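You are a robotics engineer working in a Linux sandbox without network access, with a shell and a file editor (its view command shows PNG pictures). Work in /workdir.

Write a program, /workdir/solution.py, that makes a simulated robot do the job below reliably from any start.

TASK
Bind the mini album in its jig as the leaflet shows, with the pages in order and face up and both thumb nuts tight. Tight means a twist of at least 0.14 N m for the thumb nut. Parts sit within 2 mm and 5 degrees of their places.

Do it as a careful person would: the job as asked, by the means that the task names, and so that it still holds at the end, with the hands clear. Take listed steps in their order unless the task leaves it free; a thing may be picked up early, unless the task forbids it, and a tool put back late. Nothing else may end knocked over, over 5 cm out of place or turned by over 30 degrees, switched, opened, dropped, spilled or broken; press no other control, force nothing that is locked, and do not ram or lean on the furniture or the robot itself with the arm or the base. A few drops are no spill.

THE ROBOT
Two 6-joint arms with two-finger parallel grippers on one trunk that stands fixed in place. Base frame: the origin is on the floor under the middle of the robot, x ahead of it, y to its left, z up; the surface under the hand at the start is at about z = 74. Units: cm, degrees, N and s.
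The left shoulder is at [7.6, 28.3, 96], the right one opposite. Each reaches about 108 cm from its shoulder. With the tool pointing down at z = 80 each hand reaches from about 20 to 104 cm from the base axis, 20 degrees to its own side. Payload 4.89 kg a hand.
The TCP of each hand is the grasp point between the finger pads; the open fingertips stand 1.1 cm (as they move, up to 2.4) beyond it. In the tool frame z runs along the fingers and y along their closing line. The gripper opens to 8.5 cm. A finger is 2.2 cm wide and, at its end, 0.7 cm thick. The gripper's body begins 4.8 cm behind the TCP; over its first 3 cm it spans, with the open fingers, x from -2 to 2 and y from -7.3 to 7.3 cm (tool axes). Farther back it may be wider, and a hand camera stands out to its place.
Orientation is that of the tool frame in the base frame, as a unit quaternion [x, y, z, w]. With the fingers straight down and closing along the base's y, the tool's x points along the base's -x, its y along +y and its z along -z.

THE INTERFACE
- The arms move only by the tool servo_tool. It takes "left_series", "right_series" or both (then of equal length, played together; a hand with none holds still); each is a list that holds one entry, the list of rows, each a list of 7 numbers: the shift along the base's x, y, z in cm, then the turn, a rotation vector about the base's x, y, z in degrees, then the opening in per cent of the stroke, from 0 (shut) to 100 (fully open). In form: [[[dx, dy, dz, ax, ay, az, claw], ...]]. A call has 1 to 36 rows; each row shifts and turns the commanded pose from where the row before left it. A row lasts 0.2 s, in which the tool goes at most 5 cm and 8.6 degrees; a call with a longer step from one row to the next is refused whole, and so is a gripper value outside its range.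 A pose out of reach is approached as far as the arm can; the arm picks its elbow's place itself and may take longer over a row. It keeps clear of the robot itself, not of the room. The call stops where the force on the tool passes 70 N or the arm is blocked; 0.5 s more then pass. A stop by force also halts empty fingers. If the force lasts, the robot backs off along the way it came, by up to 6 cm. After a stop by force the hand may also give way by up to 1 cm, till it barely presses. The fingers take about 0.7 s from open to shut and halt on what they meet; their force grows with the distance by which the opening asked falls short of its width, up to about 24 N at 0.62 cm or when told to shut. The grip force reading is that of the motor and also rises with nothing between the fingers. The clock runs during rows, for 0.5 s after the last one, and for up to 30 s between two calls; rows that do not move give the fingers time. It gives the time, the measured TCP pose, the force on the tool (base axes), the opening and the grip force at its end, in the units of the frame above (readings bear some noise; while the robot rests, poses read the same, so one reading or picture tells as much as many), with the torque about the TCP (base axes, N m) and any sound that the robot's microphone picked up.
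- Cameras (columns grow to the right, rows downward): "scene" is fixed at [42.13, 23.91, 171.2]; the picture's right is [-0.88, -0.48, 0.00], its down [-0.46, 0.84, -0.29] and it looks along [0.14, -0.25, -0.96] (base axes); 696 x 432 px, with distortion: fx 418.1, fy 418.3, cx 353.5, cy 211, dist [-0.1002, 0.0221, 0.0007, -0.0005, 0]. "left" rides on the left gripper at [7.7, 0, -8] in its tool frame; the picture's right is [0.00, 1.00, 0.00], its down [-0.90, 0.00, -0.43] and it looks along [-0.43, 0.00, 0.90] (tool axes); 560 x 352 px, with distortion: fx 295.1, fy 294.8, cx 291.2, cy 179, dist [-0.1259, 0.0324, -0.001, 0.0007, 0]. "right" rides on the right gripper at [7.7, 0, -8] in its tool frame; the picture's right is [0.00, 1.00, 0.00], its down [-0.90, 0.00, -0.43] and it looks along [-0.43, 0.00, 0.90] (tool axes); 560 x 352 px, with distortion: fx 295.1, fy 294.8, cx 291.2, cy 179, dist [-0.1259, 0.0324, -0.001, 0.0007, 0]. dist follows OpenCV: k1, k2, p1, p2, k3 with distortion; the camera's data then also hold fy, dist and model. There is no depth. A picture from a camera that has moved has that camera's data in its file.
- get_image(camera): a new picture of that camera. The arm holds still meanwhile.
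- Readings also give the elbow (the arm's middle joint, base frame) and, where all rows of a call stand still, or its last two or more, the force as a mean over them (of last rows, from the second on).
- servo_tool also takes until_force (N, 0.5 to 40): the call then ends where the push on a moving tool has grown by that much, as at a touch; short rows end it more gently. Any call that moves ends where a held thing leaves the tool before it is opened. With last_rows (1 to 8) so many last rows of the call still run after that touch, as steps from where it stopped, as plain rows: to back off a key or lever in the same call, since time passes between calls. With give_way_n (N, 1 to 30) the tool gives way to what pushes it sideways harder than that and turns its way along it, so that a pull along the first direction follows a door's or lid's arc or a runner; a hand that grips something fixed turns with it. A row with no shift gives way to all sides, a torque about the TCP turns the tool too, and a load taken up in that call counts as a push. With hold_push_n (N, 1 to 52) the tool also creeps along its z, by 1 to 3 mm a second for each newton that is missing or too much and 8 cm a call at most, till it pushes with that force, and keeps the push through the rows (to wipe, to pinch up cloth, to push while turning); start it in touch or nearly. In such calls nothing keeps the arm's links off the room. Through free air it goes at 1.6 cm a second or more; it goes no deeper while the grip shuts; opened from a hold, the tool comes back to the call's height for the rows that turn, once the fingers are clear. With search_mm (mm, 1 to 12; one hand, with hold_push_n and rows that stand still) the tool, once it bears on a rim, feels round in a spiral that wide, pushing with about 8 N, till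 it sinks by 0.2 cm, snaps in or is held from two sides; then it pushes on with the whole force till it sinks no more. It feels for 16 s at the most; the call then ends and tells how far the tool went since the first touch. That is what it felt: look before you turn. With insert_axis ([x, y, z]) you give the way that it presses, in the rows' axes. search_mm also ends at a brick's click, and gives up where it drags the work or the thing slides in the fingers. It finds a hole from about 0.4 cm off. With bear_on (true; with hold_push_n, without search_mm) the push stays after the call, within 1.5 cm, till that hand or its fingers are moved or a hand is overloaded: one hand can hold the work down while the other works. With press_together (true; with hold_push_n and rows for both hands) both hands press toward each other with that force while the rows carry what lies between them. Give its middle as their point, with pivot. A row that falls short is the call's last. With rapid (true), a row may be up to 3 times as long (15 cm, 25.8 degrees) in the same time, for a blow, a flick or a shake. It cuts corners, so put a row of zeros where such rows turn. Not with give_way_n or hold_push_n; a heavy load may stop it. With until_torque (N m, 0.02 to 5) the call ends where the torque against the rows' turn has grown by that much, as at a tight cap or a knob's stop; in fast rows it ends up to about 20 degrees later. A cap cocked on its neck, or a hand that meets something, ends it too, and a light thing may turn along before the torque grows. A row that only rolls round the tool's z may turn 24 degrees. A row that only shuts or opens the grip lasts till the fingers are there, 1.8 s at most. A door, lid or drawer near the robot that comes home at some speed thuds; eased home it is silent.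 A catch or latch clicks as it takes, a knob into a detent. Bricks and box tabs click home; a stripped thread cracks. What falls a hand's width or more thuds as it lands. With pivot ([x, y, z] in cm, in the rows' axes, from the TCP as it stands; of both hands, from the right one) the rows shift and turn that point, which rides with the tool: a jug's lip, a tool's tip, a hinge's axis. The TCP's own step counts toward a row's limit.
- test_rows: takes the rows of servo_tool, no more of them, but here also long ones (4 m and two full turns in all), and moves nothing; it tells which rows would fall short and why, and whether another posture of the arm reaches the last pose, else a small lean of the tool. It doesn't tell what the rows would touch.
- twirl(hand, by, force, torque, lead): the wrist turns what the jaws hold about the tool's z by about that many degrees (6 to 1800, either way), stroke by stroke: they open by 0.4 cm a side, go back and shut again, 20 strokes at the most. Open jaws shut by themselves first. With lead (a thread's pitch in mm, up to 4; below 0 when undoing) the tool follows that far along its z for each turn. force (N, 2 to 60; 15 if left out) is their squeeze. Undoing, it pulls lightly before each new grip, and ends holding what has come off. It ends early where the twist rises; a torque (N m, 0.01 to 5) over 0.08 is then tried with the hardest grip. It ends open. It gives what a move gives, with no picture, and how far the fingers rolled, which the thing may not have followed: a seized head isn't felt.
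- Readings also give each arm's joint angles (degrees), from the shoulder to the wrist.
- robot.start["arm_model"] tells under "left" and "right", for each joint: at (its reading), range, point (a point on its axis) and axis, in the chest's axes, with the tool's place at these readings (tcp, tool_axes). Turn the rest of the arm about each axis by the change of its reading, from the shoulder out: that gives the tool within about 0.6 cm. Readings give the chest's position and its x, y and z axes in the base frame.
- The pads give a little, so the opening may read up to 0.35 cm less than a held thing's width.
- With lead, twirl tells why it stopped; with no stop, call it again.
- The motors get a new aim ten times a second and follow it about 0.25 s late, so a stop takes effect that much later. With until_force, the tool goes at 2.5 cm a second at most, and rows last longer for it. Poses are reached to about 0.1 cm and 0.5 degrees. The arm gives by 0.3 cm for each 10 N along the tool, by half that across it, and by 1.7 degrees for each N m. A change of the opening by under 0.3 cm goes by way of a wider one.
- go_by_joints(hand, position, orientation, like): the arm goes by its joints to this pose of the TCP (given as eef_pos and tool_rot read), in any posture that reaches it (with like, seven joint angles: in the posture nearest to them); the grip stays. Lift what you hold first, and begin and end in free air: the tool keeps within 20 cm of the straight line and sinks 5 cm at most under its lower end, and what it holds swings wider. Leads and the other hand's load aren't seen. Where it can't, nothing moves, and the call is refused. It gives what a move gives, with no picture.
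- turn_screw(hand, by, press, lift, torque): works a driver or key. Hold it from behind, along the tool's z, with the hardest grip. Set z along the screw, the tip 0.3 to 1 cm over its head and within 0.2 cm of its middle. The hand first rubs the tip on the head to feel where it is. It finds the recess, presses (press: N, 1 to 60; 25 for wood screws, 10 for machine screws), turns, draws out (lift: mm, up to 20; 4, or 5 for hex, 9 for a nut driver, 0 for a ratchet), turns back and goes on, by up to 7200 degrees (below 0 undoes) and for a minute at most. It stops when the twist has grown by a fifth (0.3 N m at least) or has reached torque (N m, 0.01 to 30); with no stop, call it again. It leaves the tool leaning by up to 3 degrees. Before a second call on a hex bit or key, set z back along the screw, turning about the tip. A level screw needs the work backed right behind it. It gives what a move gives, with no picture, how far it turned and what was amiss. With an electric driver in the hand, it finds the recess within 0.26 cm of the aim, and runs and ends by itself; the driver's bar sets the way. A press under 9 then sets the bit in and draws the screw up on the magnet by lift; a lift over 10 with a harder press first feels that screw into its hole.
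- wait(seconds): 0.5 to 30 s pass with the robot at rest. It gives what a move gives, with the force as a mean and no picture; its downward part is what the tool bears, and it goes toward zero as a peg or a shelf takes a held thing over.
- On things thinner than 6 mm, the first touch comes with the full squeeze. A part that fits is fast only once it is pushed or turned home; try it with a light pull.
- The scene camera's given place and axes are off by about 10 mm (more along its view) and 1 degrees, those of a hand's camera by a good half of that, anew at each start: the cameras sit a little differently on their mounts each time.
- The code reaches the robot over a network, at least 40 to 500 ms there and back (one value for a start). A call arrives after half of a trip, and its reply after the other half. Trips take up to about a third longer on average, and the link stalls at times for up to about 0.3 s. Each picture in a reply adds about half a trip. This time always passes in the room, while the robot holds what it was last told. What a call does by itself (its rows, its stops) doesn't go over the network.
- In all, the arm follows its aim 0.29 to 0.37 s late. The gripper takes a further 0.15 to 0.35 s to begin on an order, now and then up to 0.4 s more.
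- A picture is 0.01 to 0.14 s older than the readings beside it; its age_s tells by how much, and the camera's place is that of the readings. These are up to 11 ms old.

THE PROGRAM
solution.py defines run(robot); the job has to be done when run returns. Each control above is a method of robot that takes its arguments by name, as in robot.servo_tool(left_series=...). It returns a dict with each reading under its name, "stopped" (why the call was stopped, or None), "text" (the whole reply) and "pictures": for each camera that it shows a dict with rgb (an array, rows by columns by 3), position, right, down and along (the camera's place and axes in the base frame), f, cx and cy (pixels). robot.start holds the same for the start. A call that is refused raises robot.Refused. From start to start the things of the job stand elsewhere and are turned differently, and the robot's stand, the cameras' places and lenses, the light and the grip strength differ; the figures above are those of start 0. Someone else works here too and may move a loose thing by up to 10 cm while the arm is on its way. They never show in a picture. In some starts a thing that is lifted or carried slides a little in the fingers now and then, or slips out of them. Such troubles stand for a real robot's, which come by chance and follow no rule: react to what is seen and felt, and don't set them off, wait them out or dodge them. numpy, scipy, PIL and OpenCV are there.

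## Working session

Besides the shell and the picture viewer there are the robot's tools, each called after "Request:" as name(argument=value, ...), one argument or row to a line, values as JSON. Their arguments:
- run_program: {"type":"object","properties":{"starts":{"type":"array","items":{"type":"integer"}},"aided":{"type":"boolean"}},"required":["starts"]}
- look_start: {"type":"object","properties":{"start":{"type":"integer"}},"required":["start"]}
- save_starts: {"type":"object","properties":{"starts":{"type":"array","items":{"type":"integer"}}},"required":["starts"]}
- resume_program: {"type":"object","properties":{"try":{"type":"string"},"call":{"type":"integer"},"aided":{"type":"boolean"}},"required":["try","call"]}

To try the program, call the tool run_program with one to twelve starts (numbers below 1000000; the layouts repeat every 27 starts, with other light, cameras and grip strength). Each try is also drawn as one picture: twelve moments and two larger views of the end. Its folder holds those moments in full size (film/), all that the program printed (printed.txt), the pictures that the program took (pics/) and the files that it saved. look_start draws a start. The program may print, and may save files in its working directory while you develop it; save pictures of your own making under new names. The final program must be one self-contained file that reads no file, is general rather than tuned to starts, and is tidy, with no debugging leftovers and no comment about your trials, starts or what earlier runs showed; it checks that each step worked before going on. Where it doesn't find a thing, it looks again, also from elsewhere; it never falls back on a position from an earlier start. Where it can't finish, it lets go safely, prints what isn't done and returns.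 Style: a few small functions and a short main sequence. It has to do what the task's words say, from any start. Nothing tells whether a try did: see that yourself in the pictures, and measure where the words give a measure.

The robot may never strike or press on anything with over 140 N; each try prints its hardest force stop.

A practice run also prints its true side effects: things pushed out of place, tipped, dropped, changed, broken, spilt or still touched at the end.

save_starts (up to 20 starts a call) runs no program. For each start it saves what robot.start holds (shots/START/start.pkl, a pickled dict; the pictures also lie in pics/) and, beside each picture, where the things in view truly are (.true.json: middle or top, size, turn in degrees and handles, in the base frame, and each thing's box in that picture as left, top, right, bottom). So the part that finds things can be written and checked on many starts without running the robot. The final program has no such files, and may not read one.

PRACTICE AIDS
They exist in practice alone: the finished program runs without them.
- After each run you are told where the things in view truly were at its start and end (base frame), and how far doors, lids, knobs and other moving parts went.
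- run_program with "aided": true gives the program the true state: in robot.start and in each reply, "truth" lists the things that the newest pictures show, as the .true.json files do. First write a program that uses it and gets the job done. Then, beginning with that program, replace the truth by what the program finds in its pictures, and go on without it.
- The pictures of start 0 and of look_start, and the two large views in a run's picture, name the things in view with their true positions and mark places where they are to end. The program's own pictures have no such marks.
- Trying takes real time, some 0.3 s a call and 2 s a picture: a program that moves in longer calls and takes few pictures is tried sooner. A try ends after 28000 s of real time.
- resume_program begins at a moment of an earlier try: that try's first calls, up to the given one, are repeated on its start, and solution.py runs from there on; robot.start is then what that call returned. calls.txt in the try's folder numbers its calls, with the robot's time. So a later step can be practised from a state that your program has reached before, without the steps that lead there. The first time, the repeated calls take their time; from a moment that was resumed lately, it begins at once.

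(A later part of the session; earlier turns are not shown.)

View /workdir/runs/063_start102/film.png

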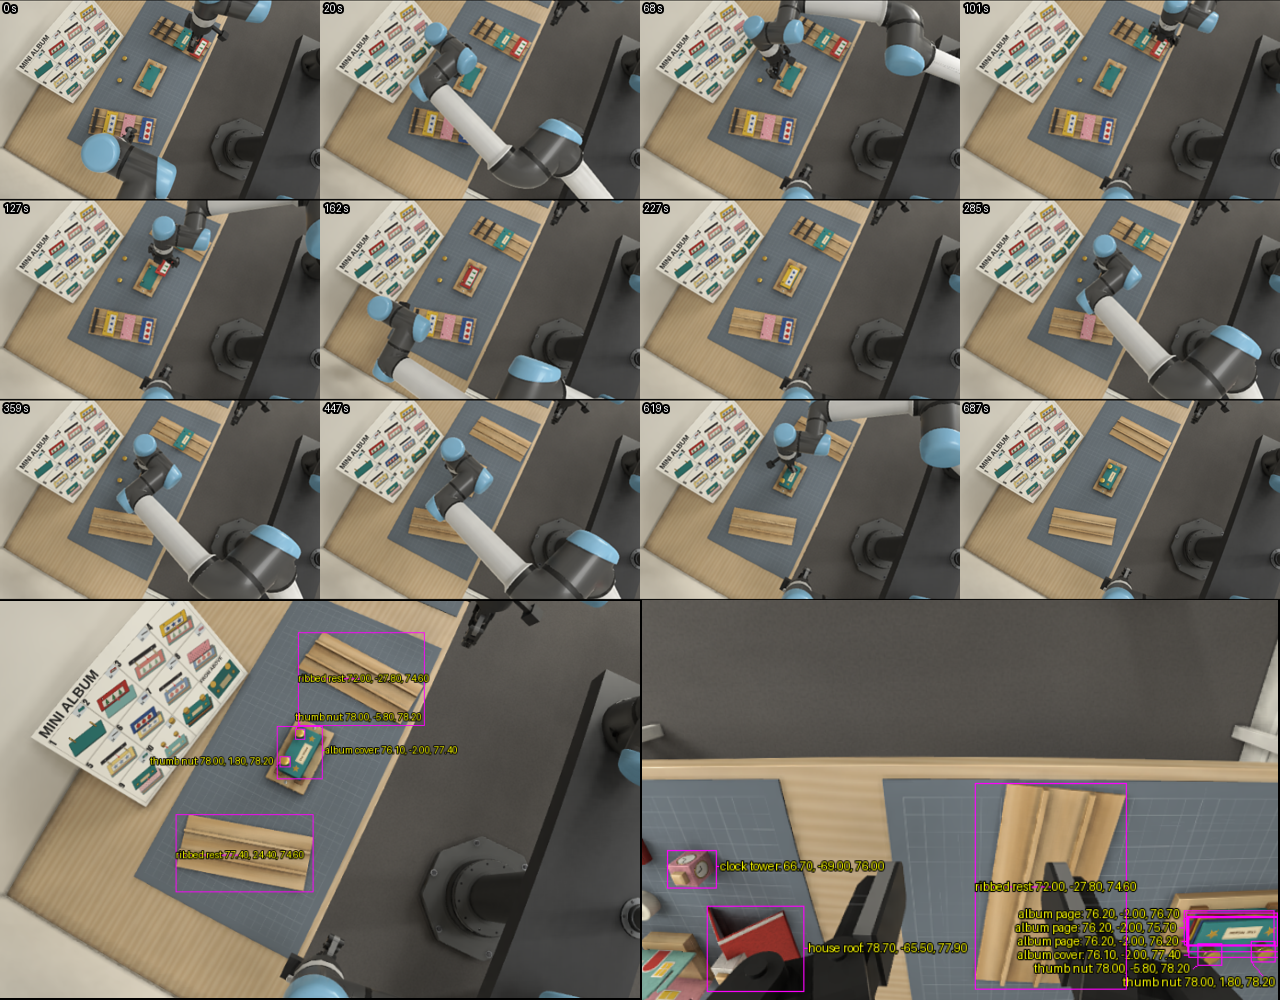

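```bash
cd /workdir; cat > ends.py <<'EOF'
import sys,glob,cv2,numpy as np
runs=sorted(glob.glob(f'/workdir/runs/{sys.argv[1]}_*'),key=lambda r:int(r.split('start')[1]))
a=[];b=[]
for r in runs:
    n=r.split('start')[1]
    im=cv2.imread(sorted(glob.glob(r+'/film/*.png'))[-1]); im=cv2.resize(im,(420,261),interpolation=cv2.INTER_AREA); cv2.putText(im,n,(3,16),0,0.6,(0,255,255),2); a.append(im)
    im=cv2.imread(sorted(glob.glob(r+'/pics/*.png'))[-1])[70:300,70:490].copy(); cv2.putText(im,n,(3,16),0,0.6,(0,255,255),2); b.append(im)
for ims,o in((a,'a'),(b,'b')):
    while len(ims)%4: ims.append(ims[0]*0)
    cv2.imwrite(f'/workdir/my/{o}.png',np.vstack([np.hstack(ims[i:i+4]) for i in range(0,len(ims),4)]))
EOF
python3 ends.py 063
```

```text
(no output)
```

View /workdir/my/a.png

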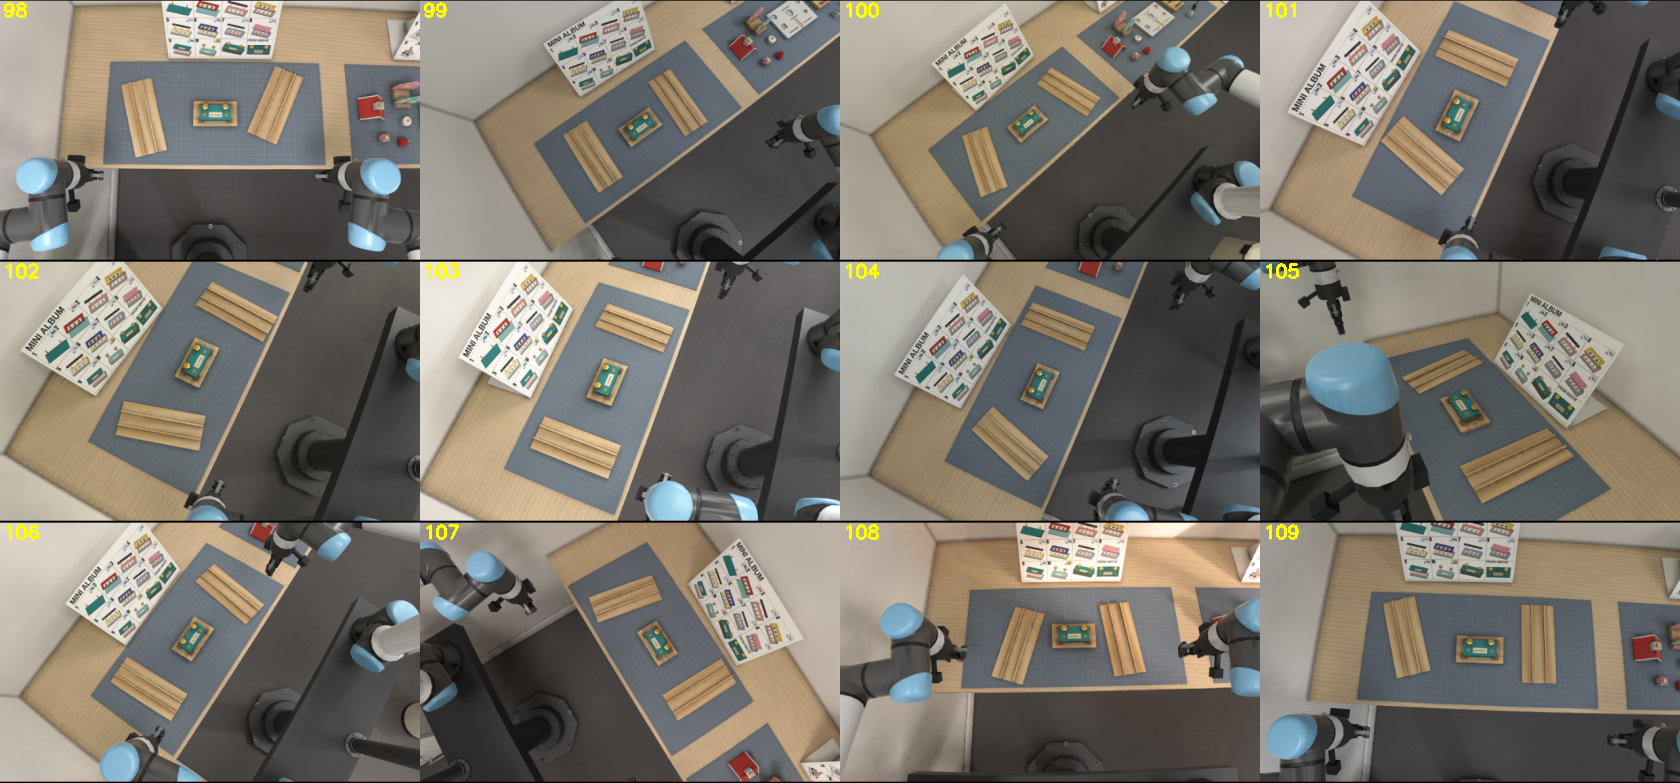

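View /workdir/my/b.png

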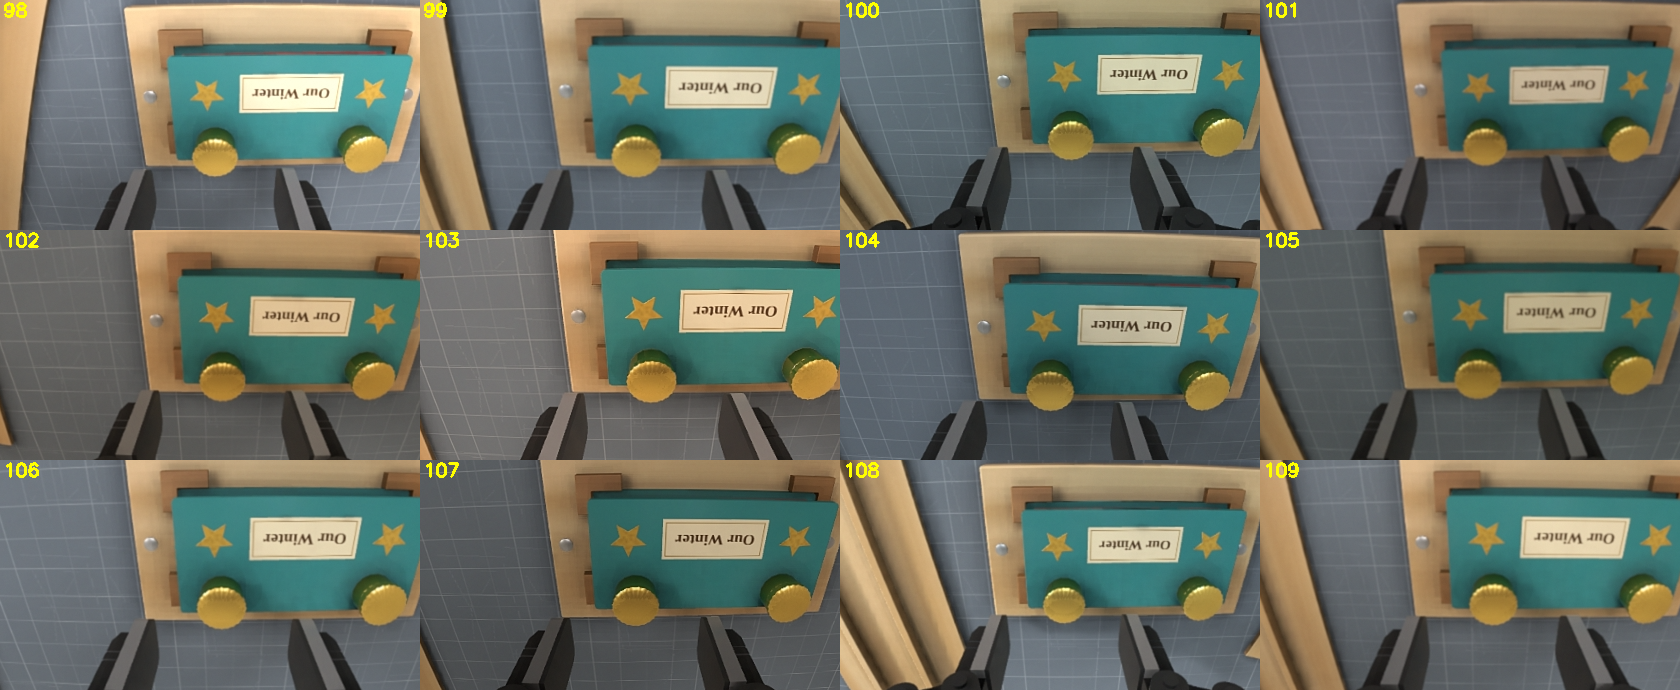

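```bash
cd /workdir; cat > sheet.py <<'EOF'
import sys,glob,cv2,numpy as np
out=sys.argv[1]; ims=[]
for spec in sys.argv[2:]:
    r,lo,hi=spec.split(':')
    for f in sorted(glob.glob(f'/workdir/runs/{r}/pics/*.png')):
        n=int(f.split('/')[-1].split('_')[0])
        if int(lo)<=n<=int(hi):
            im=cv2.resize(cv2.imread(f),(240,151),interpolation=cv2.INTER_AREA); cv2.putText(im,f"{r.split('start')[1]}:{n}",(3,14),0,0.5,(0,255,255),1); ims.append(im)
while len(ims)%7: ims.append(ims[0]*0)
cv2.imwrite(f'/workdir/my/{out}.png',np.vstack([np.hstack(ims[i:i+7]) for i in range(0,len(ims),7)])); print(len(ims))
EOF
python3 sheet.py a 063_start99:42:250 063_start102:42:90 063_start105:115:180; python3 sheet.py b 063_start103:195:325 063_start107:195:325 063_start98:80:125
```

```text
63
63
```

View /workdir/my/a.png

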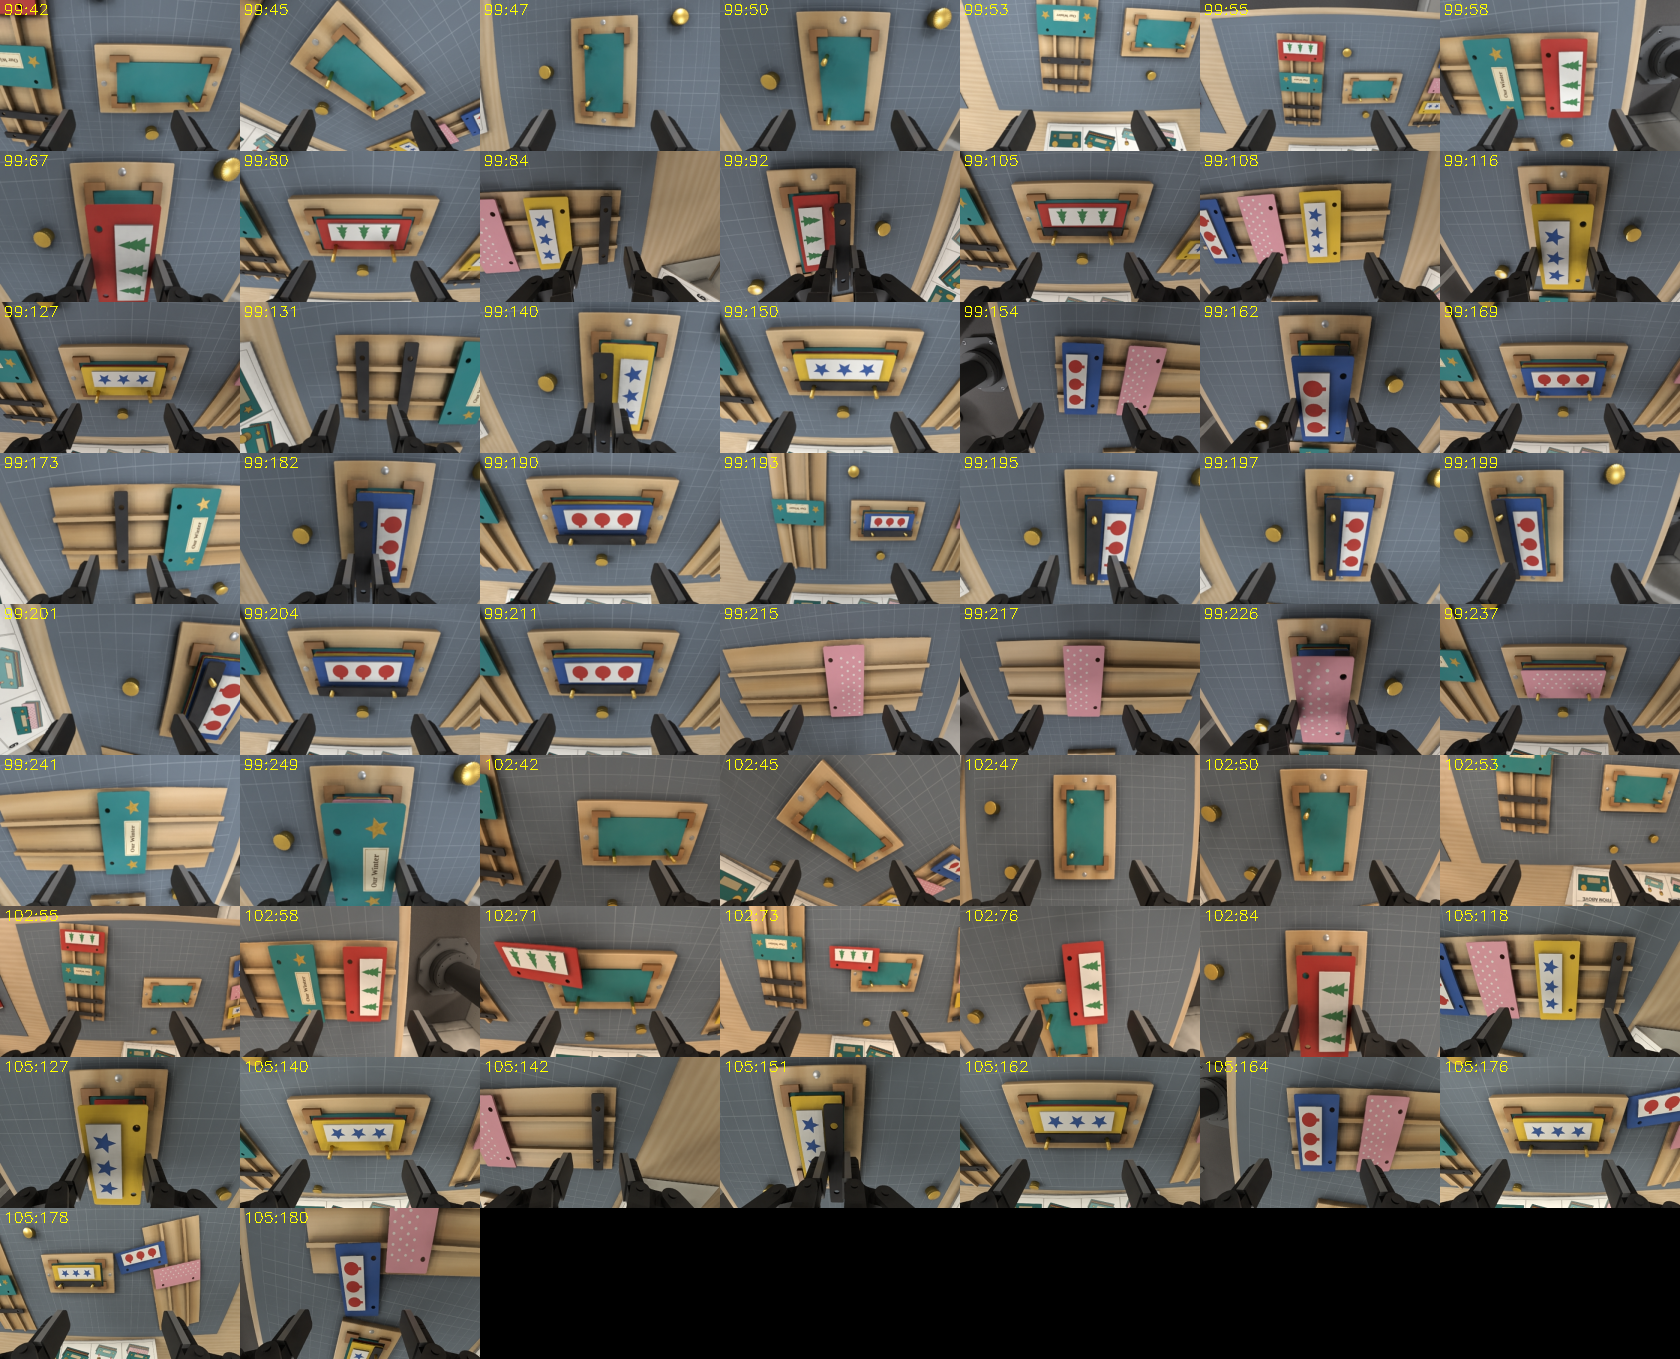

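View /workdir/my/b.png

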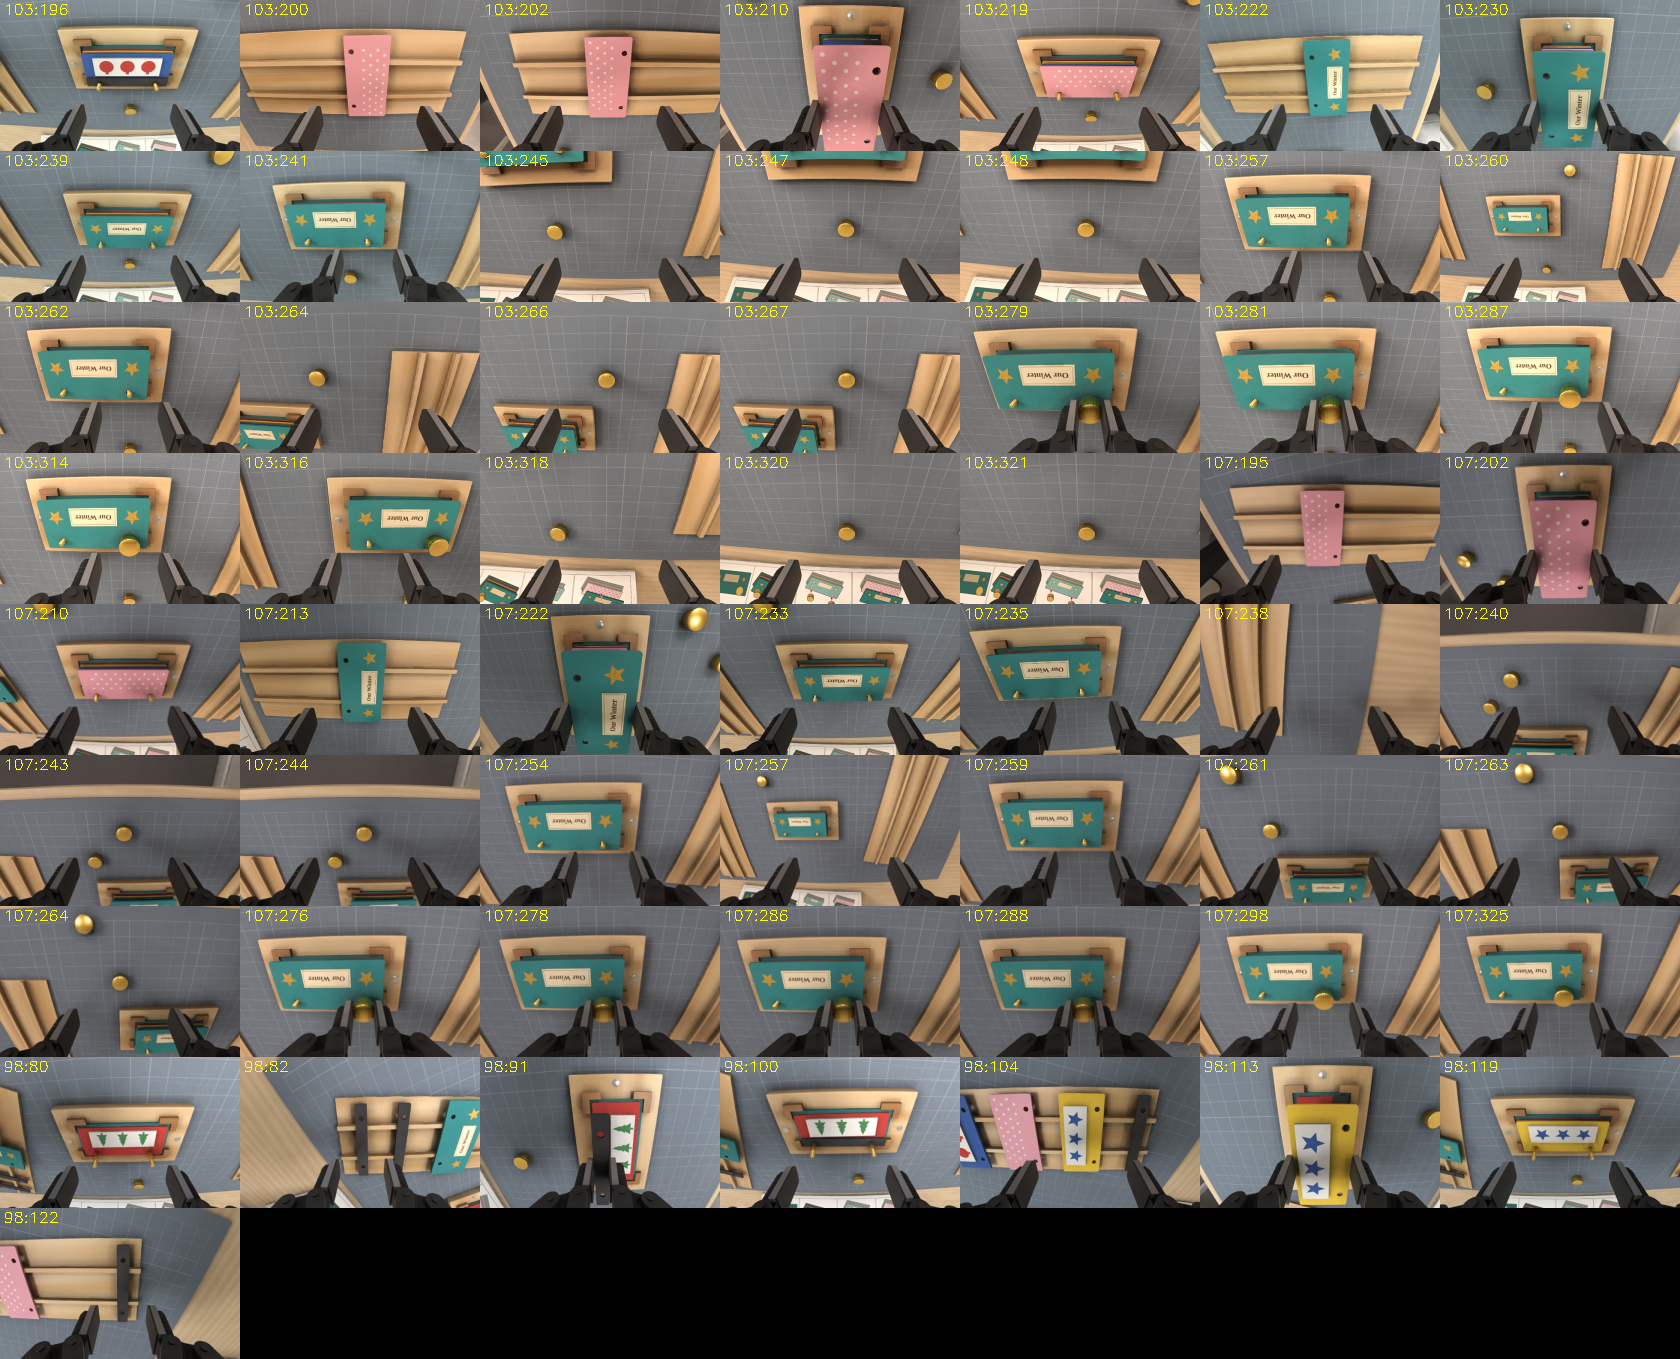

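Request:
run_program(
  starts=[110,111,112,113,114,115,116,117,118,119,120,121],
)

```text
start 110: the program ran to its end; ended at 674 s after 339 calls; force stops 0; side effects: none; picture: runs/064_start110/film.png
truly, at the start (base frame, cm): album page middle [66.5, -27.0, 75.4], turned -96.0 degrees; spacer strip middle [86.9, 22.4, 75.3], turned -97.0 degrees; album page middle [79.7, 23.3, 75.4], turned -97.0 degrees; spacer strip middle [83.9, -28.9, 75.3], turned -96.0 degrees; album page middle [63.0, 25.5, 75.4], turned -97.0 degrees; spacer strip middle [89.1, -29.5, 75.3], turned -96.0 degrees; album page middle [71.3, 24.4, 75.3], turned -97.0 degrees; album cover middle [75.4, -28.0, 75.3], turned -96.0 degrees; thumb nut middle [82.8, 12.6, 74.7], turned -169.0 degrees; thumb nut middle [87.0, 4.5, 74.7], turned 103.0 degrees; ribbed rest middle [74.2, 24.0, 74.6], turned -97.0 degrees; album back board middle [76.1, -2.0, 76.8], turned -90.0 degrees; ribbed rest middle [77.4, -28.2, 74.6], turned -96.0 degrees
truly, at the end (base frame, cm): album page middle [76.2, -2.0, 75.7], turned -90.0 degrees; album page middle [76.2, -2.0, 76.2], turned -90.0 degrees; album page middle [76.2, -2.0, 76.7], turned -90.0 degrees; album cover middle [76.1, -2.0, 77.4], turned -90.0 degrees; thumb nut middle [78.0, 1.8, 78.2], turned -168.0 degrees; thumb nut middle [78.0, -5.8, 78.2], turned 110.0 degrees; ribbed rest middle [74.2, 24.0, 74.6], turned -97.0 degrees; ribbed rest middle [77.4, -28.2, 74.6], turned -96.0 degrees; clock tower middle [66.7, -69.0, 76.0], turned -90.0 degrees; house roof middle [78.7, -65.5, 77.9], turned -90.0 degrees
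The album is bound and both thumb nuts are tight.

start 111: the program ran to its end; ended at 621 s after 336 calls; force stops 0; side effects: none; picture: runs/064_start111/film.png
truly, at the start (base frame, cm): album page middle [66.3, -25.1, 75.4], turned -108.0 degrees; spacer strip middle [92.9, 20.5, 75.3], turned -94.0 degrees; album page middle [85.7, 21.0, 75.4], turned -94.0 degrees; spacer strip middle [83.0, -30.5, 75.3], turned -108.0 degrees; album page middle [68.9, 22.3, 75.4], turned -94.0 degrees; spacer strip middle [88.1, -32.1, 75.3], turned -108.0 degrees; album page middle [77.3, 21.7, 75.3], turned -94.0 degrees; album cover middle [74.9, -27.9, 75.3], turned -108.0 degrees; thumb nut middle [82.0, 10.4, 74.7], turned 80.0 degrees; thumb nut middle [82.1, -14.4, 74.7], turned 72.0 degrees; ribbed rest middle [80.2, 21.4, 74.6], turned -94.0 degrees; album back board middle [76.1, -2.0, 76.8], turned -90.0 degrees; ribbed rest middle [76.8, -28.5, 74.6], turned -108.0 degrees
truly, at the end (base frame, cm): album page middle [76.2, -2.0, 75.7], turned -89.0 degrees; album page middle [76.2, -2.0, 76.2], turned -90.0 degrees; album page middle [76.2, -2.0, 76.7], turned -90.0 degrees; album cover middle [76.1, -2.0, 77.4], turned -89.0 degrees; thumb nut middle [78.0, 1.8, 78.2], turned 80.0 degrees; thumb nut middle [78.0, -5.8, 78.2], turned 36.0 degrees; ribbed rest middle [77.3, -28.6, 74.6], turned -108.0 degrees; ribbed rest middle [80.2, 21.4, 74.6], turned -94.0 degrees; clock tower middle [66.7, -69.0, 76.0], turned -90.0 degrees; house roof middle [78.7, -65.5, 77.9], turned -90.0 degrees
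Trying again, as the cover did not reach the posts: stopped in row 8 (right hand): the held thing left the tool; the commanded pose is now the measured one.
The cover is not on the stack; looking for it.
The album is bound and both thumb nuts are tight.

start 112: the program ran to its end; ended at 699 s after 369 calls; force stops 0; side effects: none; picture: runs/064_start112/film.png
truly, at the start (base frame, cm): album page middle [61.6, -23.6, 75.4], turned -95.0 degrees; spacer strip middle [85.4, 28.9, 75.3], turned -86.0 degrees; album page middle [78.1, 28.4, 75.4], turned -86.0 degrees; spacer strip middle [79.0, -25.0, 75.3], turned -95.0 degrees; album page middle [61.3, 27.3, 75.4], turned -86.0 degrees; spacer strip middle [84.3, -25.4, 75.3], turned -95.0 degrees; album page middle [69.7, 27.9, 75.3], turned -86.0 degrees; album cover middle [70.5, -24.3, 75.3], turned -95.0 degrees; thumb nut middle [80.3, 4.8, 74.7], turned -20.0 degrees; thumb nut middle [87.6, 1.8, 74.7], turned 154.0 degrees; ribbed rest middle [72.5, -24.5, 74.6], turned -95.0 degrees; album back board middle [71.1, 3.0, 76.8], turned -90.0 degrees; ribbed rest middle [72.6, 28.1, 74.6], turned -86.0 degrees
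truly, at the end (base frame, cm): album page middle [71.2, 3.0, 75.7], turned -89.0 degrees; album page middle [71.2, 3.0, 76.2], turned -90.0 degrees; album page middle [71.2, 2.9, 76.7], turned -90.0 degrees; album cover middle [71.1, 3.0, 77.4], turned -89.0 degrees; thumb nut middle [73.0, 6.8, 78.2], turned -13.0 degrees; thumb nut middle [73.0, -0.8, 78.2], turned 164.0 degrees; ribbed rest middle [72.6, 28.1, 74.6], turned -86.0 degrees; ribbed rest middle [72.5, -24.5, 74.6], turned -95.0 degrees; clock tower middle [61.7, -64.0, 76.0], turned -90.0 degrees; house roof middle [73.7, -60.5, 77.9], turned -90.0 degrees; tower spire middle [60.2, -72.5, 76.5], turned -90.0 degrees; album back board middle [71.1, 3.0, 76.8], turned -90.0 degrees
Trying again, as the thumb nut did not reach the posts: stopped in row 7 (left hand): the held thing left the tool; the commanded pose is now the measured one.
The thumb nut is not on its post; looking for it.
The album is bound and both thumb nuts are tight.

start 113: the program ran to its end; ended at 641 s after 348 calls; force stops 0; side effects: none; picture: runs/064_start113/film.png
truly, at the start (base frame, cm): album page middle [72.3, -26.6, 75.4], turned -87.0 degrees; spacer strip middle [90.9, 29.5, 75.3], turned -71.0 degrees; album page middle [84.0, 27.2, 75.4], turned -71.0 degrees; spacer strip middle [89.7, -25.8, 75.3], turned -87.0 degrees; album page middle [68.1, 21.8, 75.4], turned -71.0 degrees; spacer strip middle [95.0, -25.5, 75.3], turned -87.0 degrees; album page middle [76.0, 24.5, 75.3], turned -71.0 degrees; album cover middle [81.3, -26.2, 75.3], turned -87.0 degrees; thumb nut middle [76.7, -15.6, 74.7], turned 103.0 degrees; thumb nut middle [94.9, -0.2, 74.7], turned 160.0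 degrees; ribbed rest middle [83.3, -26.1, 74.6], turned -87.0 degrees; ribbed rest middle [78.8, 25.4, 74.6], turned -71.0 degrees; album back board middle [81.1, -2.0, 76.8], turned -90.0 degrees
truly, at the end (base frame, cm): album page middle [81.2, -2.0, 75.7], turned -90.0 degrees; album page middle [81.2, -2.1, 76.2], turned -89.0 degrees; album page middle [81.2, -2.0, 76.7], turned -89.0 degrees; album cover middle [81.1, -2.0, 77.4], turned -89.0 degrees; thumb nut middle [83.0, -5.8, 78.2], turned 63.0 degrees; thumb nut middle [83.0, 1.8, 78.2], turned 155.0 degrees; ribbed rest middle [78.8, 25.4, 74.6], turned -71.0 degrees; ribbed rest middle [83.3, -26.1, 74.6], turned -87.0 degrees; clock tower middle [71.7, -69.0, 76.0], turned -90.0 degrees
The album is bound and both thumb nuts are tight.

start 114: the program ran to its end; ended at 711 s after 339 calls; force stops 0; side effects: none; picture: runs/064_start114/film.png
truly, at the start (base frame, cm): album page middle [68.1, -17.2, 75.4], turned -92.0 degrees; spacer strip middle [92.1, 25.9, 75.3], turned -87.0 degrees; album page middle [84.9, 25.5, 75.4], turned -87.0 degrees; spacer strip middle [85.6, -17.7, 75.3], turned -92.0 degrees; album page middle [68.1, 24.6, 75.4], turned -87.0 degrees; spacer strip middle [90.9, -17.8, 75.3], turned -92.0 degrees; album page middle [76.5, 25.1, 75.3], turned -87.0 degrees; album cover middle [77.1, -17.4, 75.3], turned -92.0 degrees; thumb nut middle [99.2, 19.3, 74.7], turned -105.0 degrees; thumb nut middle [90.2, 8.7, 74.7], turned 109.0 degrees; ribbed rest middle [79.1, -17.5, 74.6], turned -92.0 degrees; ribbed rest middle [79.4, 25.2, 74.6], turned -87.0 degrees; album back board middle [81.1, 3.0, 76.8], turned -90.0 degrees
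truly, at the end (base frame, cm): album page middle [81.2, 3.0, 75.7], turned -90.0 degrees; album page middle [81.2, 3.0, 76.2], turned -90.0 degrees; album page middle [81.2, 2.9, 76.7], turned -90.0 degrees; album cover middle [81.1, 3.0, 77.4], turned -91.0 degrees; thumb nut middle [83.0, 6.8, 78.2], turned -105.0 degrees; thumb nut middle [83.0, -0.8, 78.2], turned 111.0 degrees; ribbed rest middle [79.4, 25.2, 74.6], turned -87.0 degrees; ribbed rest middle [79.1, -17.5, 74.6], turned -92.0 degrees; clock tower middle [71.7, -64.0, 76.0], turned -90.0 degrees; house roof middle [83.7, -60.5, 77.9], turned -90.0 degrees
The album is bound and both thumb nuts are tight.

start 115: the program ran to its end; ended at 633 s after 340 calls; force stops 0; side effects: none; picture: runs/064_start115/film.png
truly, at the start (base frame, cm): album page middle [66.5, -18.6, 75.4], turned -84.0 degrees; spacer strip middle [90.6, 33.3, 75.3], turned -87.0 degrees; album page middle [83.3, 32.9, 75.4], turned -87.0 degrees; spacer strip middle [83.9, -16.9, 75.3], turned -84.0 degrees; album page middle [66.5, 32.2, 75.4], turned -87.0 degrees; spacer strip middle [89.2, -16.4, 75.3], turned -84.0 degrees; album page middle [74.9, 32.6, 75.3], turned -87.0 degrees; album cover middle [75.5, -17.8, 75.3], turned -84.0 degrees; thumb nut middle [94.5, 0.7, 74.7], turned -48.0 degrees; thumb nut middle [92.6, 19.4, 74.7], turned -42.0 degrees; ribbed rest middle [77.8, 32.7, 74.6], turned -87.0 degrees; album back board middle [76.1, 8.0, 76.8], turned -90.0 degrees; clock tower middle [66.7, -59.0, 76.0], turned -90.0 degrees; tower spire middle [65.2, -67.5, 76.5], turned -90.0 degrees
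truly, at the end (base frame, cm): album page middle [76.2, 8.0, 75.7], turned -90.0 degrees; album page middle [76.2, 8.0, 76.2], turned -90.0 degrees; album page middle [76.2, 8.0, 76.7], turned -89.0 degrees; album cover middle [76.1, 8.0, 77.4], turned -90.0 degrees; thumb nut middle [78.0, 4.2, 78.2], turned -41.0 degrees; thumb nut middle [78.0, 11.8, 78.2], turned -39.0 degrees; clock tower middle [66.7, -59.0, 76.0], turned -90.0 degrees; ribbed rest middle [77.8, 32.7, 74.6], turned -87.0 degrees; house roof middle [78.7, -55.5, 77.9], turned -90.0 degrees; ribbed rest middle [77.5, -17.6, 74.6], turned -84.0 degrees; tower spire middle [65.2, -67.5, 76.5], turned -90.0 degrees; album back board middle [76.1, 8.0, 76.8], turned -90.0 degrees
The album is bound and both thumb nuts are tight.

start 116: the program ran to its end; ended at 601 s after 317 calls; force stops 0; side effects: none; picture: runs/064_start116/film.png
truly, at the start (base frame, cm): album page middle [72.5, -22.2, 75.4], turned -81.0 degrees; spacer strip middle [92.7, 26.4, 75.3], turned -83.0 degrees; album page middle [85.4, 25.5, 75.4], turned -83.0 degrees; spacer strip middle [89.8, -19.4, 75.3], turned -81.0 degrees; album page middle [68.7, 23.5, 75.4], turned -83.0 degrees; spacer strip middle [95.0, -18.6, 75.3], turned -81.0 degrees; album page middle [77.1, 24.5, 75.3], turned -83.0 degrees; album cover middle [81.4, -20.8, 75.3], turned -81.0 degrees; thumb nut middle [58.1, -12.2, 74.7], turned 44.0 degrees; thumb nut middle [68.6, 12.2, 74.7], turned -85.0 degrees; ribbed rest middle [80.0, 24.9, 74.6], turned -83.0 degrees; album back board middle [76.1, -2.0, 76.8], turned -90.0 degrees; ribbed rest middle [83.3, -20.5, 74.6], turned -81.0 degrees
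truly, at the end (base frame, cm): album page middle [76.2, -2.0, 75.7], turned -90.0 degrees; album page middle [76.2, -2.0, 76.2], turned -90.0 degrees; album page middle [76.2, -2.0, 76.7], turned -90.0 degrees; album cover middle [76.1, -2.0, 77.4], turned -90.0 degrees; thumb nut middle [78.0, -5.8, 78.2], turned 8.0 degrees; thumb nut middle [78.0, 1.8, 78.2], turned -73.0 degrees; ribbed rest middle [80.0, 24.9, 74.6], turned -83.0 degrees; ribbed rest middle [83.3, -20.5, 74.6], turned -81.0 degrees; clock tower middle [66.7, -69.0, 76.0], turned -90.0 degrees; house roof middle [78.7, -65.5, 77.9], turned -90.0 degrees
The album is bound and both thumb nuts are tight.

start 117: the program ran to its end; ended at 834 s after 392 calls; force stops 0; side effects: none; picture: runs/064_start117/film.png
truly, at the start (base frame, cm): album page middle [61.8, -25.1, 75.4], turned -88.0 degrees; spacer strip middle [89.5, 28.9, 75.3], turned -92.0 degrees; album page middle [82.2, 29.1, 75.4], turned -92.0 degrees; spacer strip middle [79.3, -24.5, 75.3], turned -88.0 degrees; album page middle [65.4, 29.7, 75.4], turned -92.0 degrees; spacer strip middle [84.6, -24.3, 75.3], turned -88.0 degrees; album page middle [73.8, 29.4, 75.3], turned -92.0 degrees; album cover middle [70.8, -24.8, 75.3], turned -88.0 degrees; thumb nut middle [53.8, 25.6, 74.7], turned -79.0 degrees; thumb nut middle [57.6, -8.8, 74.7], turned 43.0 degrees; album back board middle [71.1, 3.0, 76.8], turned -90.0 degrees; ribbed rest middle [72.8, -24.7, 74.6], turned -88.0 degrees; ribbed rest middle [76.7, 29.3, 74.6], turned -92.0 degrees
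truly, at the end (base frame, cm): album page middle [71.2, 3.0, 75.7], turned -90.0 degrees; album page middle [71.2, 3.1, 76.2], turned -90.0 degrees; album page middle [71.2, 3.0, 76.7], turned -90.0 degrees; album cover middle [71.1, 3.1, 77.4], turned -90.0 degrees; thumb nut middle [73.0, -0.8, 78.2], turned -92.0 degrees; thumb nut middle [73.0, 6.8, 78.2], turned -3.0 degrees; ribbed rest middle [72.8, -24.7, 74.6], turned -88.0 degrees; ribbed rest middle [76.7, 29.3, 74.6], turned -92.0 degrees; clock tower middle [61.7, -64.0, 76.0], turned -90.0 degrees; house roof middle [73.7, -60.5, 77.9], turned -90.0 degrees; tower spire middle [60.2, -72.5, 76.5], turned -90.0 degrees; album back board middle [71.1, 3.0, 76.8], turned -90.0 degrees
Trying again, as the grip on the thumb nut failed.
The thumb nut is not on its post; looking for it.
The album is bound and both thumb nuts are tight.

start 118: the program ran to its end; ended at 627 s after 327 calls; force stops 0; side effects: none; picture: runs/064_start118/film.png
truly, at the start (base frame, cm): album page middle [72.9, -26.2, 75.4], turned -75.0 degrees; spacer strip middle [94.0, 20.2, 75.3], turned -104.0 degrees; album page middle [86.9, 22.0, 75.4], turned -104.0 degrees; spacer strip middle [89.8, -21.8, 75.3], turned -75.0 degrees; album page middle [70.7, 26.2, 75.4], turned -104.0 degrees; spacer strip middle [95.0, -20.4, 75.3], turned -75.0 degrees; album page middle [78.8, 24.1, 75.3], turned -104.0 degrees; album cover middle [81.6, -23.9, 75.3], turned -75.0 degrees; thumb nut middle [92.9, 7.4, 74.7], turned -83.0 degrees; thumb nut middle [62.5, -0.6, 74.7], turned -16.0 degrees; ribbed rest middle [81.6, 23.4, 74.6], turned -104.0 degrees; clock tower middle [66.7, -64.0, 76.0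], turned -90.0 degrees
truly, at the end (base frame, cm): album page middle [76.2, 3.0, 75.7], turned -90.0 degrees; album page middle [76.2, 3.0, 76.2], turned -89.0 degrees; album page middle [76.2, 2.9, 76.7], turned -90.0 degrees; album cover middle [76.1, 3.0, 77.4], turned -90.0 degrees; thumb nut middle [78.0, 6.8, 78.2], turned -77.0 degrees; thumb nut middle [78.0, -0.8, 78.2], turned -69.0 degrees; clock tower middle [66.7, -64.0, 76.0], turned -90.0 degrees; ribbed rest middle [81.6, 23.4, 74.6], turned -104.0 degrees; ribbed rest middle [83.5, -23.4, 74.6], turned -75.0 degrees; house roof middle [78.7, -60.5, 77.9], turned -90.0 degrees; tower spire middle [65.2, -72.5, 76.5], turned -90.0 degrees
The album is bound and both thumb nuts are tight.

start 119: the program ran to its end; ended at 697 s after 365 calls; force stops 0; side effects: none; picture: runs/064_start119/film.png
truly, at the start (base frame, cm): album page middle [73.9, -31.2, 75.4], turned -77.0 degrees; spacer strip middle [96.5, 20.8, 75.3], turned -90.0 degrees; album page middle [89.2, 20.8, 75.4], turned -90.0 degrees; spacer strip middle [91.0, -27.4, 75.3], turned -77.0 degrees; album page middle [72.4, 20.8, 75.4], turned -90.0 degrees; spacer strip middle [96.2, -26.2, 75.3], turned -77.0 degrees; album page middle [80.8, 20.8, 75.3], turned -90.0 degrees; album cover middle [82.7, -29.2, 75.3], turned -77.0 degrees; thumb nut middle [66.1, -7.1, 74.7], turned -101.0 degrees; thumb nut middle [91.9, 0.0, 74.7], turned 69.0 degrees; ribbed rest middle [84.7, -28.8, 74.6], turned -77.0 degrees; album back board middle [81.1, -2.0, 76.8], turned -90.0 degrees; ribbed rest middle [83.7, 20.8, 74.6], turned -90.0 degrees
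truly, at the end (base frame, cm): album page middle [81.2, -2.1, 75.7], turned -90.0 degrees; album page middle [81.2, -2.0, 76.2], turned -90.0 degrees; album page middle [81.2, -2.1, 76.7], turned -90.0 degrees; album cover middle [81.1, -2.0, 77.4], turned -90.0 degrees; thumb nut middle [83.0, -5.8, 78.2], turned -151.0 degrees; thumb nut middle [83.0, 1.8, 78.2], turned 33.0 degrees; ribbed rest middle [84.7, -28.8, 74.6], turned -77.0 degrees; ribbed rest middle [83.7, 20.8, 74.6], turned -90.0 degrees; clock tower middle [71.7, -69.0, 76.0], turned -90.0 degrees
The album is bound and both thumb nuts are tight.

start 120: the program ran to its end; ended at 743 s after 378 calls; force stops 0; side effects: none; picture: runs/064_start120/film.png
truly, at the start (base frame, cm): album page middle [74.0, -19.1, 75.4], turned -88.0 degrees; spacer strip middle [88.9, 27.2, 75.3], turned -106.0 degrees; album page middle [81.9, 29.3, 75.4], turned -106.0 degrees; spacer strip middle [91.5, -18.4, 75.3], turned -88.0 degrees; album page middle [65.8, 34.0, 75.4], turned -106.0 degrees; spacer strip middle [96.8, -18.2, 75.3], turned -88.0 degrees; album page middle [73.9, 31.6, 75.3], turned -106.0 degrees; album cover middle [83.0, -18.8, 75.3], turned -88.0 degrees; thumb nut middle [89.7, 8.5, 74.7], turned -54.0 degrees; thumb nut middle [64.1, 3.5, 74.7], turned 176.0 degrees; ribbed rest middle [85.0, -18.7, 74.6], turned -88.0 degrees; album back board middle [76.1, 3.0, 76.8], turned -90.0 degrees; ribbed rest middle [76.7, 30.8, 74.6], turned -106.0 degrees
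truly, at the end (base frame, cm): album page middle [76.2, 3.0, 75.7], turned -90.0 degrees; album page middle [76.2, 3.0, 76.2], turned -90.0 degrees; album page middle [76.2, 3.1, 76.7], turned -90.0 degrees; album cover middle [76.1, 3.0, 77.4], turned -90.0 degrees; thumb nut middle [78.0, 6.8, 78.2], turned -48.0 degrees; thumb nut middle [78.0, -0.8, 78.2], turned -173.0 degrees; ribbed rest middle [76.7, 30.8, 74.6], turned -106.0 degrees; clock tower middle [66.7, -64.0, 76.0], turned -90.0 degrees; house roof middle [78.7, -60.5, 77.9], turned -90.0 degrees; ribbed rest middle [85.0, -18.7, 74.6], turned -88.0 degrees; tower spire middle [65.2, -72.5, 76.5], turned -90.0 degrees
Trying again, as the yellow page did not reach the posts: stopped in row 5 (left hand): the held thing left the tool; the commanded pose is now the measured one.
The yellow page is not on the stack; looking for it.
Trying again, as the grip on the thumb nut failed.
The thumb nut is not on its post; looking for it.
The album is bound and both thumb nuts are tight.

start 121: the program ran to its end; ended at 677 s after 358 calls; force stops 0; side effects: none; picture: runs/064_start121/film.png
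truly, at the start (base frame, cm): album page middle [66.1, -18.7, 75.4], turned -112.0 degrees; spacer strip middle [88.0, 28.2, 75.3], turned -66.0 degrees; album page middle [81.3, 25.2, 75.4], turned -66.0 degrees; spacer strip middle [82.3, -25.1, 75.3], turned -112.0 degrees; album page middle [65.9, 18.5, 75.4], turned -66.0 degrees; spacer strip middle [87.3, -27.1, 75.3], turned -112.0 degrees; album page middle [73.6, 21.9, 75.3], turned -66.0 degrees; album cover middle [74.4, -22.0, 75.3], turned -112.0 degrees; thumb nut middle [87.7, -0.8, 74.7], turned -33.0 degrees; thumb nut middle [90.9, 6.2, 74.7], turned 141.0 degrees; ribbed rest middle [76.3, -22.7, 74.6], turned -112.0 degrees; ribbed rest middle [76.3, 23.0, 74.6], turned -66.0 degrees; album back board middle [76.1, -2.0, 76.8], turned -90.0 degrees
truly, at the end (base frame, cm): album page middle [76.2, -2.0, 75.7], turned -90.0 degrees; album page middle [76.2, -2.1, 76.2], turned -90.0 degrees; album page middle [76.2, -2.0, 76.7], turned -90.0 degrees; album cover middle [76.1, -2.1, 77.4], turned -90.0 degrees; thumb nut middle [78.0, -5.8, 78.2], turned -80.0 degrees; thumb nut middle [78.0, 1.8, 78.2], turned 147.0 degrees; ribbed rest middle [76.3, 23.0, 74.6], turned -66.0 degrees; ribbed rest middle [76.3, -22.7, 74.6], turned -112.0 degrees; clock tower middle [66.7, -69.0, 76.0], turned -90.0 degrees; house roof middle [78.7, -65.5, 77.9], turned -90.0 degrees
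The album is bound and both thumb nuts are tight.
```

```bash
cd /workdir; python3 ends.py 064; python3 sheet.py c 064_start111:205:262 064_start120:95:150 064_start112:225:275; cmp solution.py runs/064_start121/solution.py && echo same; grep -nE "truth|open\(|pickle|note\(|state\(|start [0-9]|TODO" solution.py
```

```text
28
same
```

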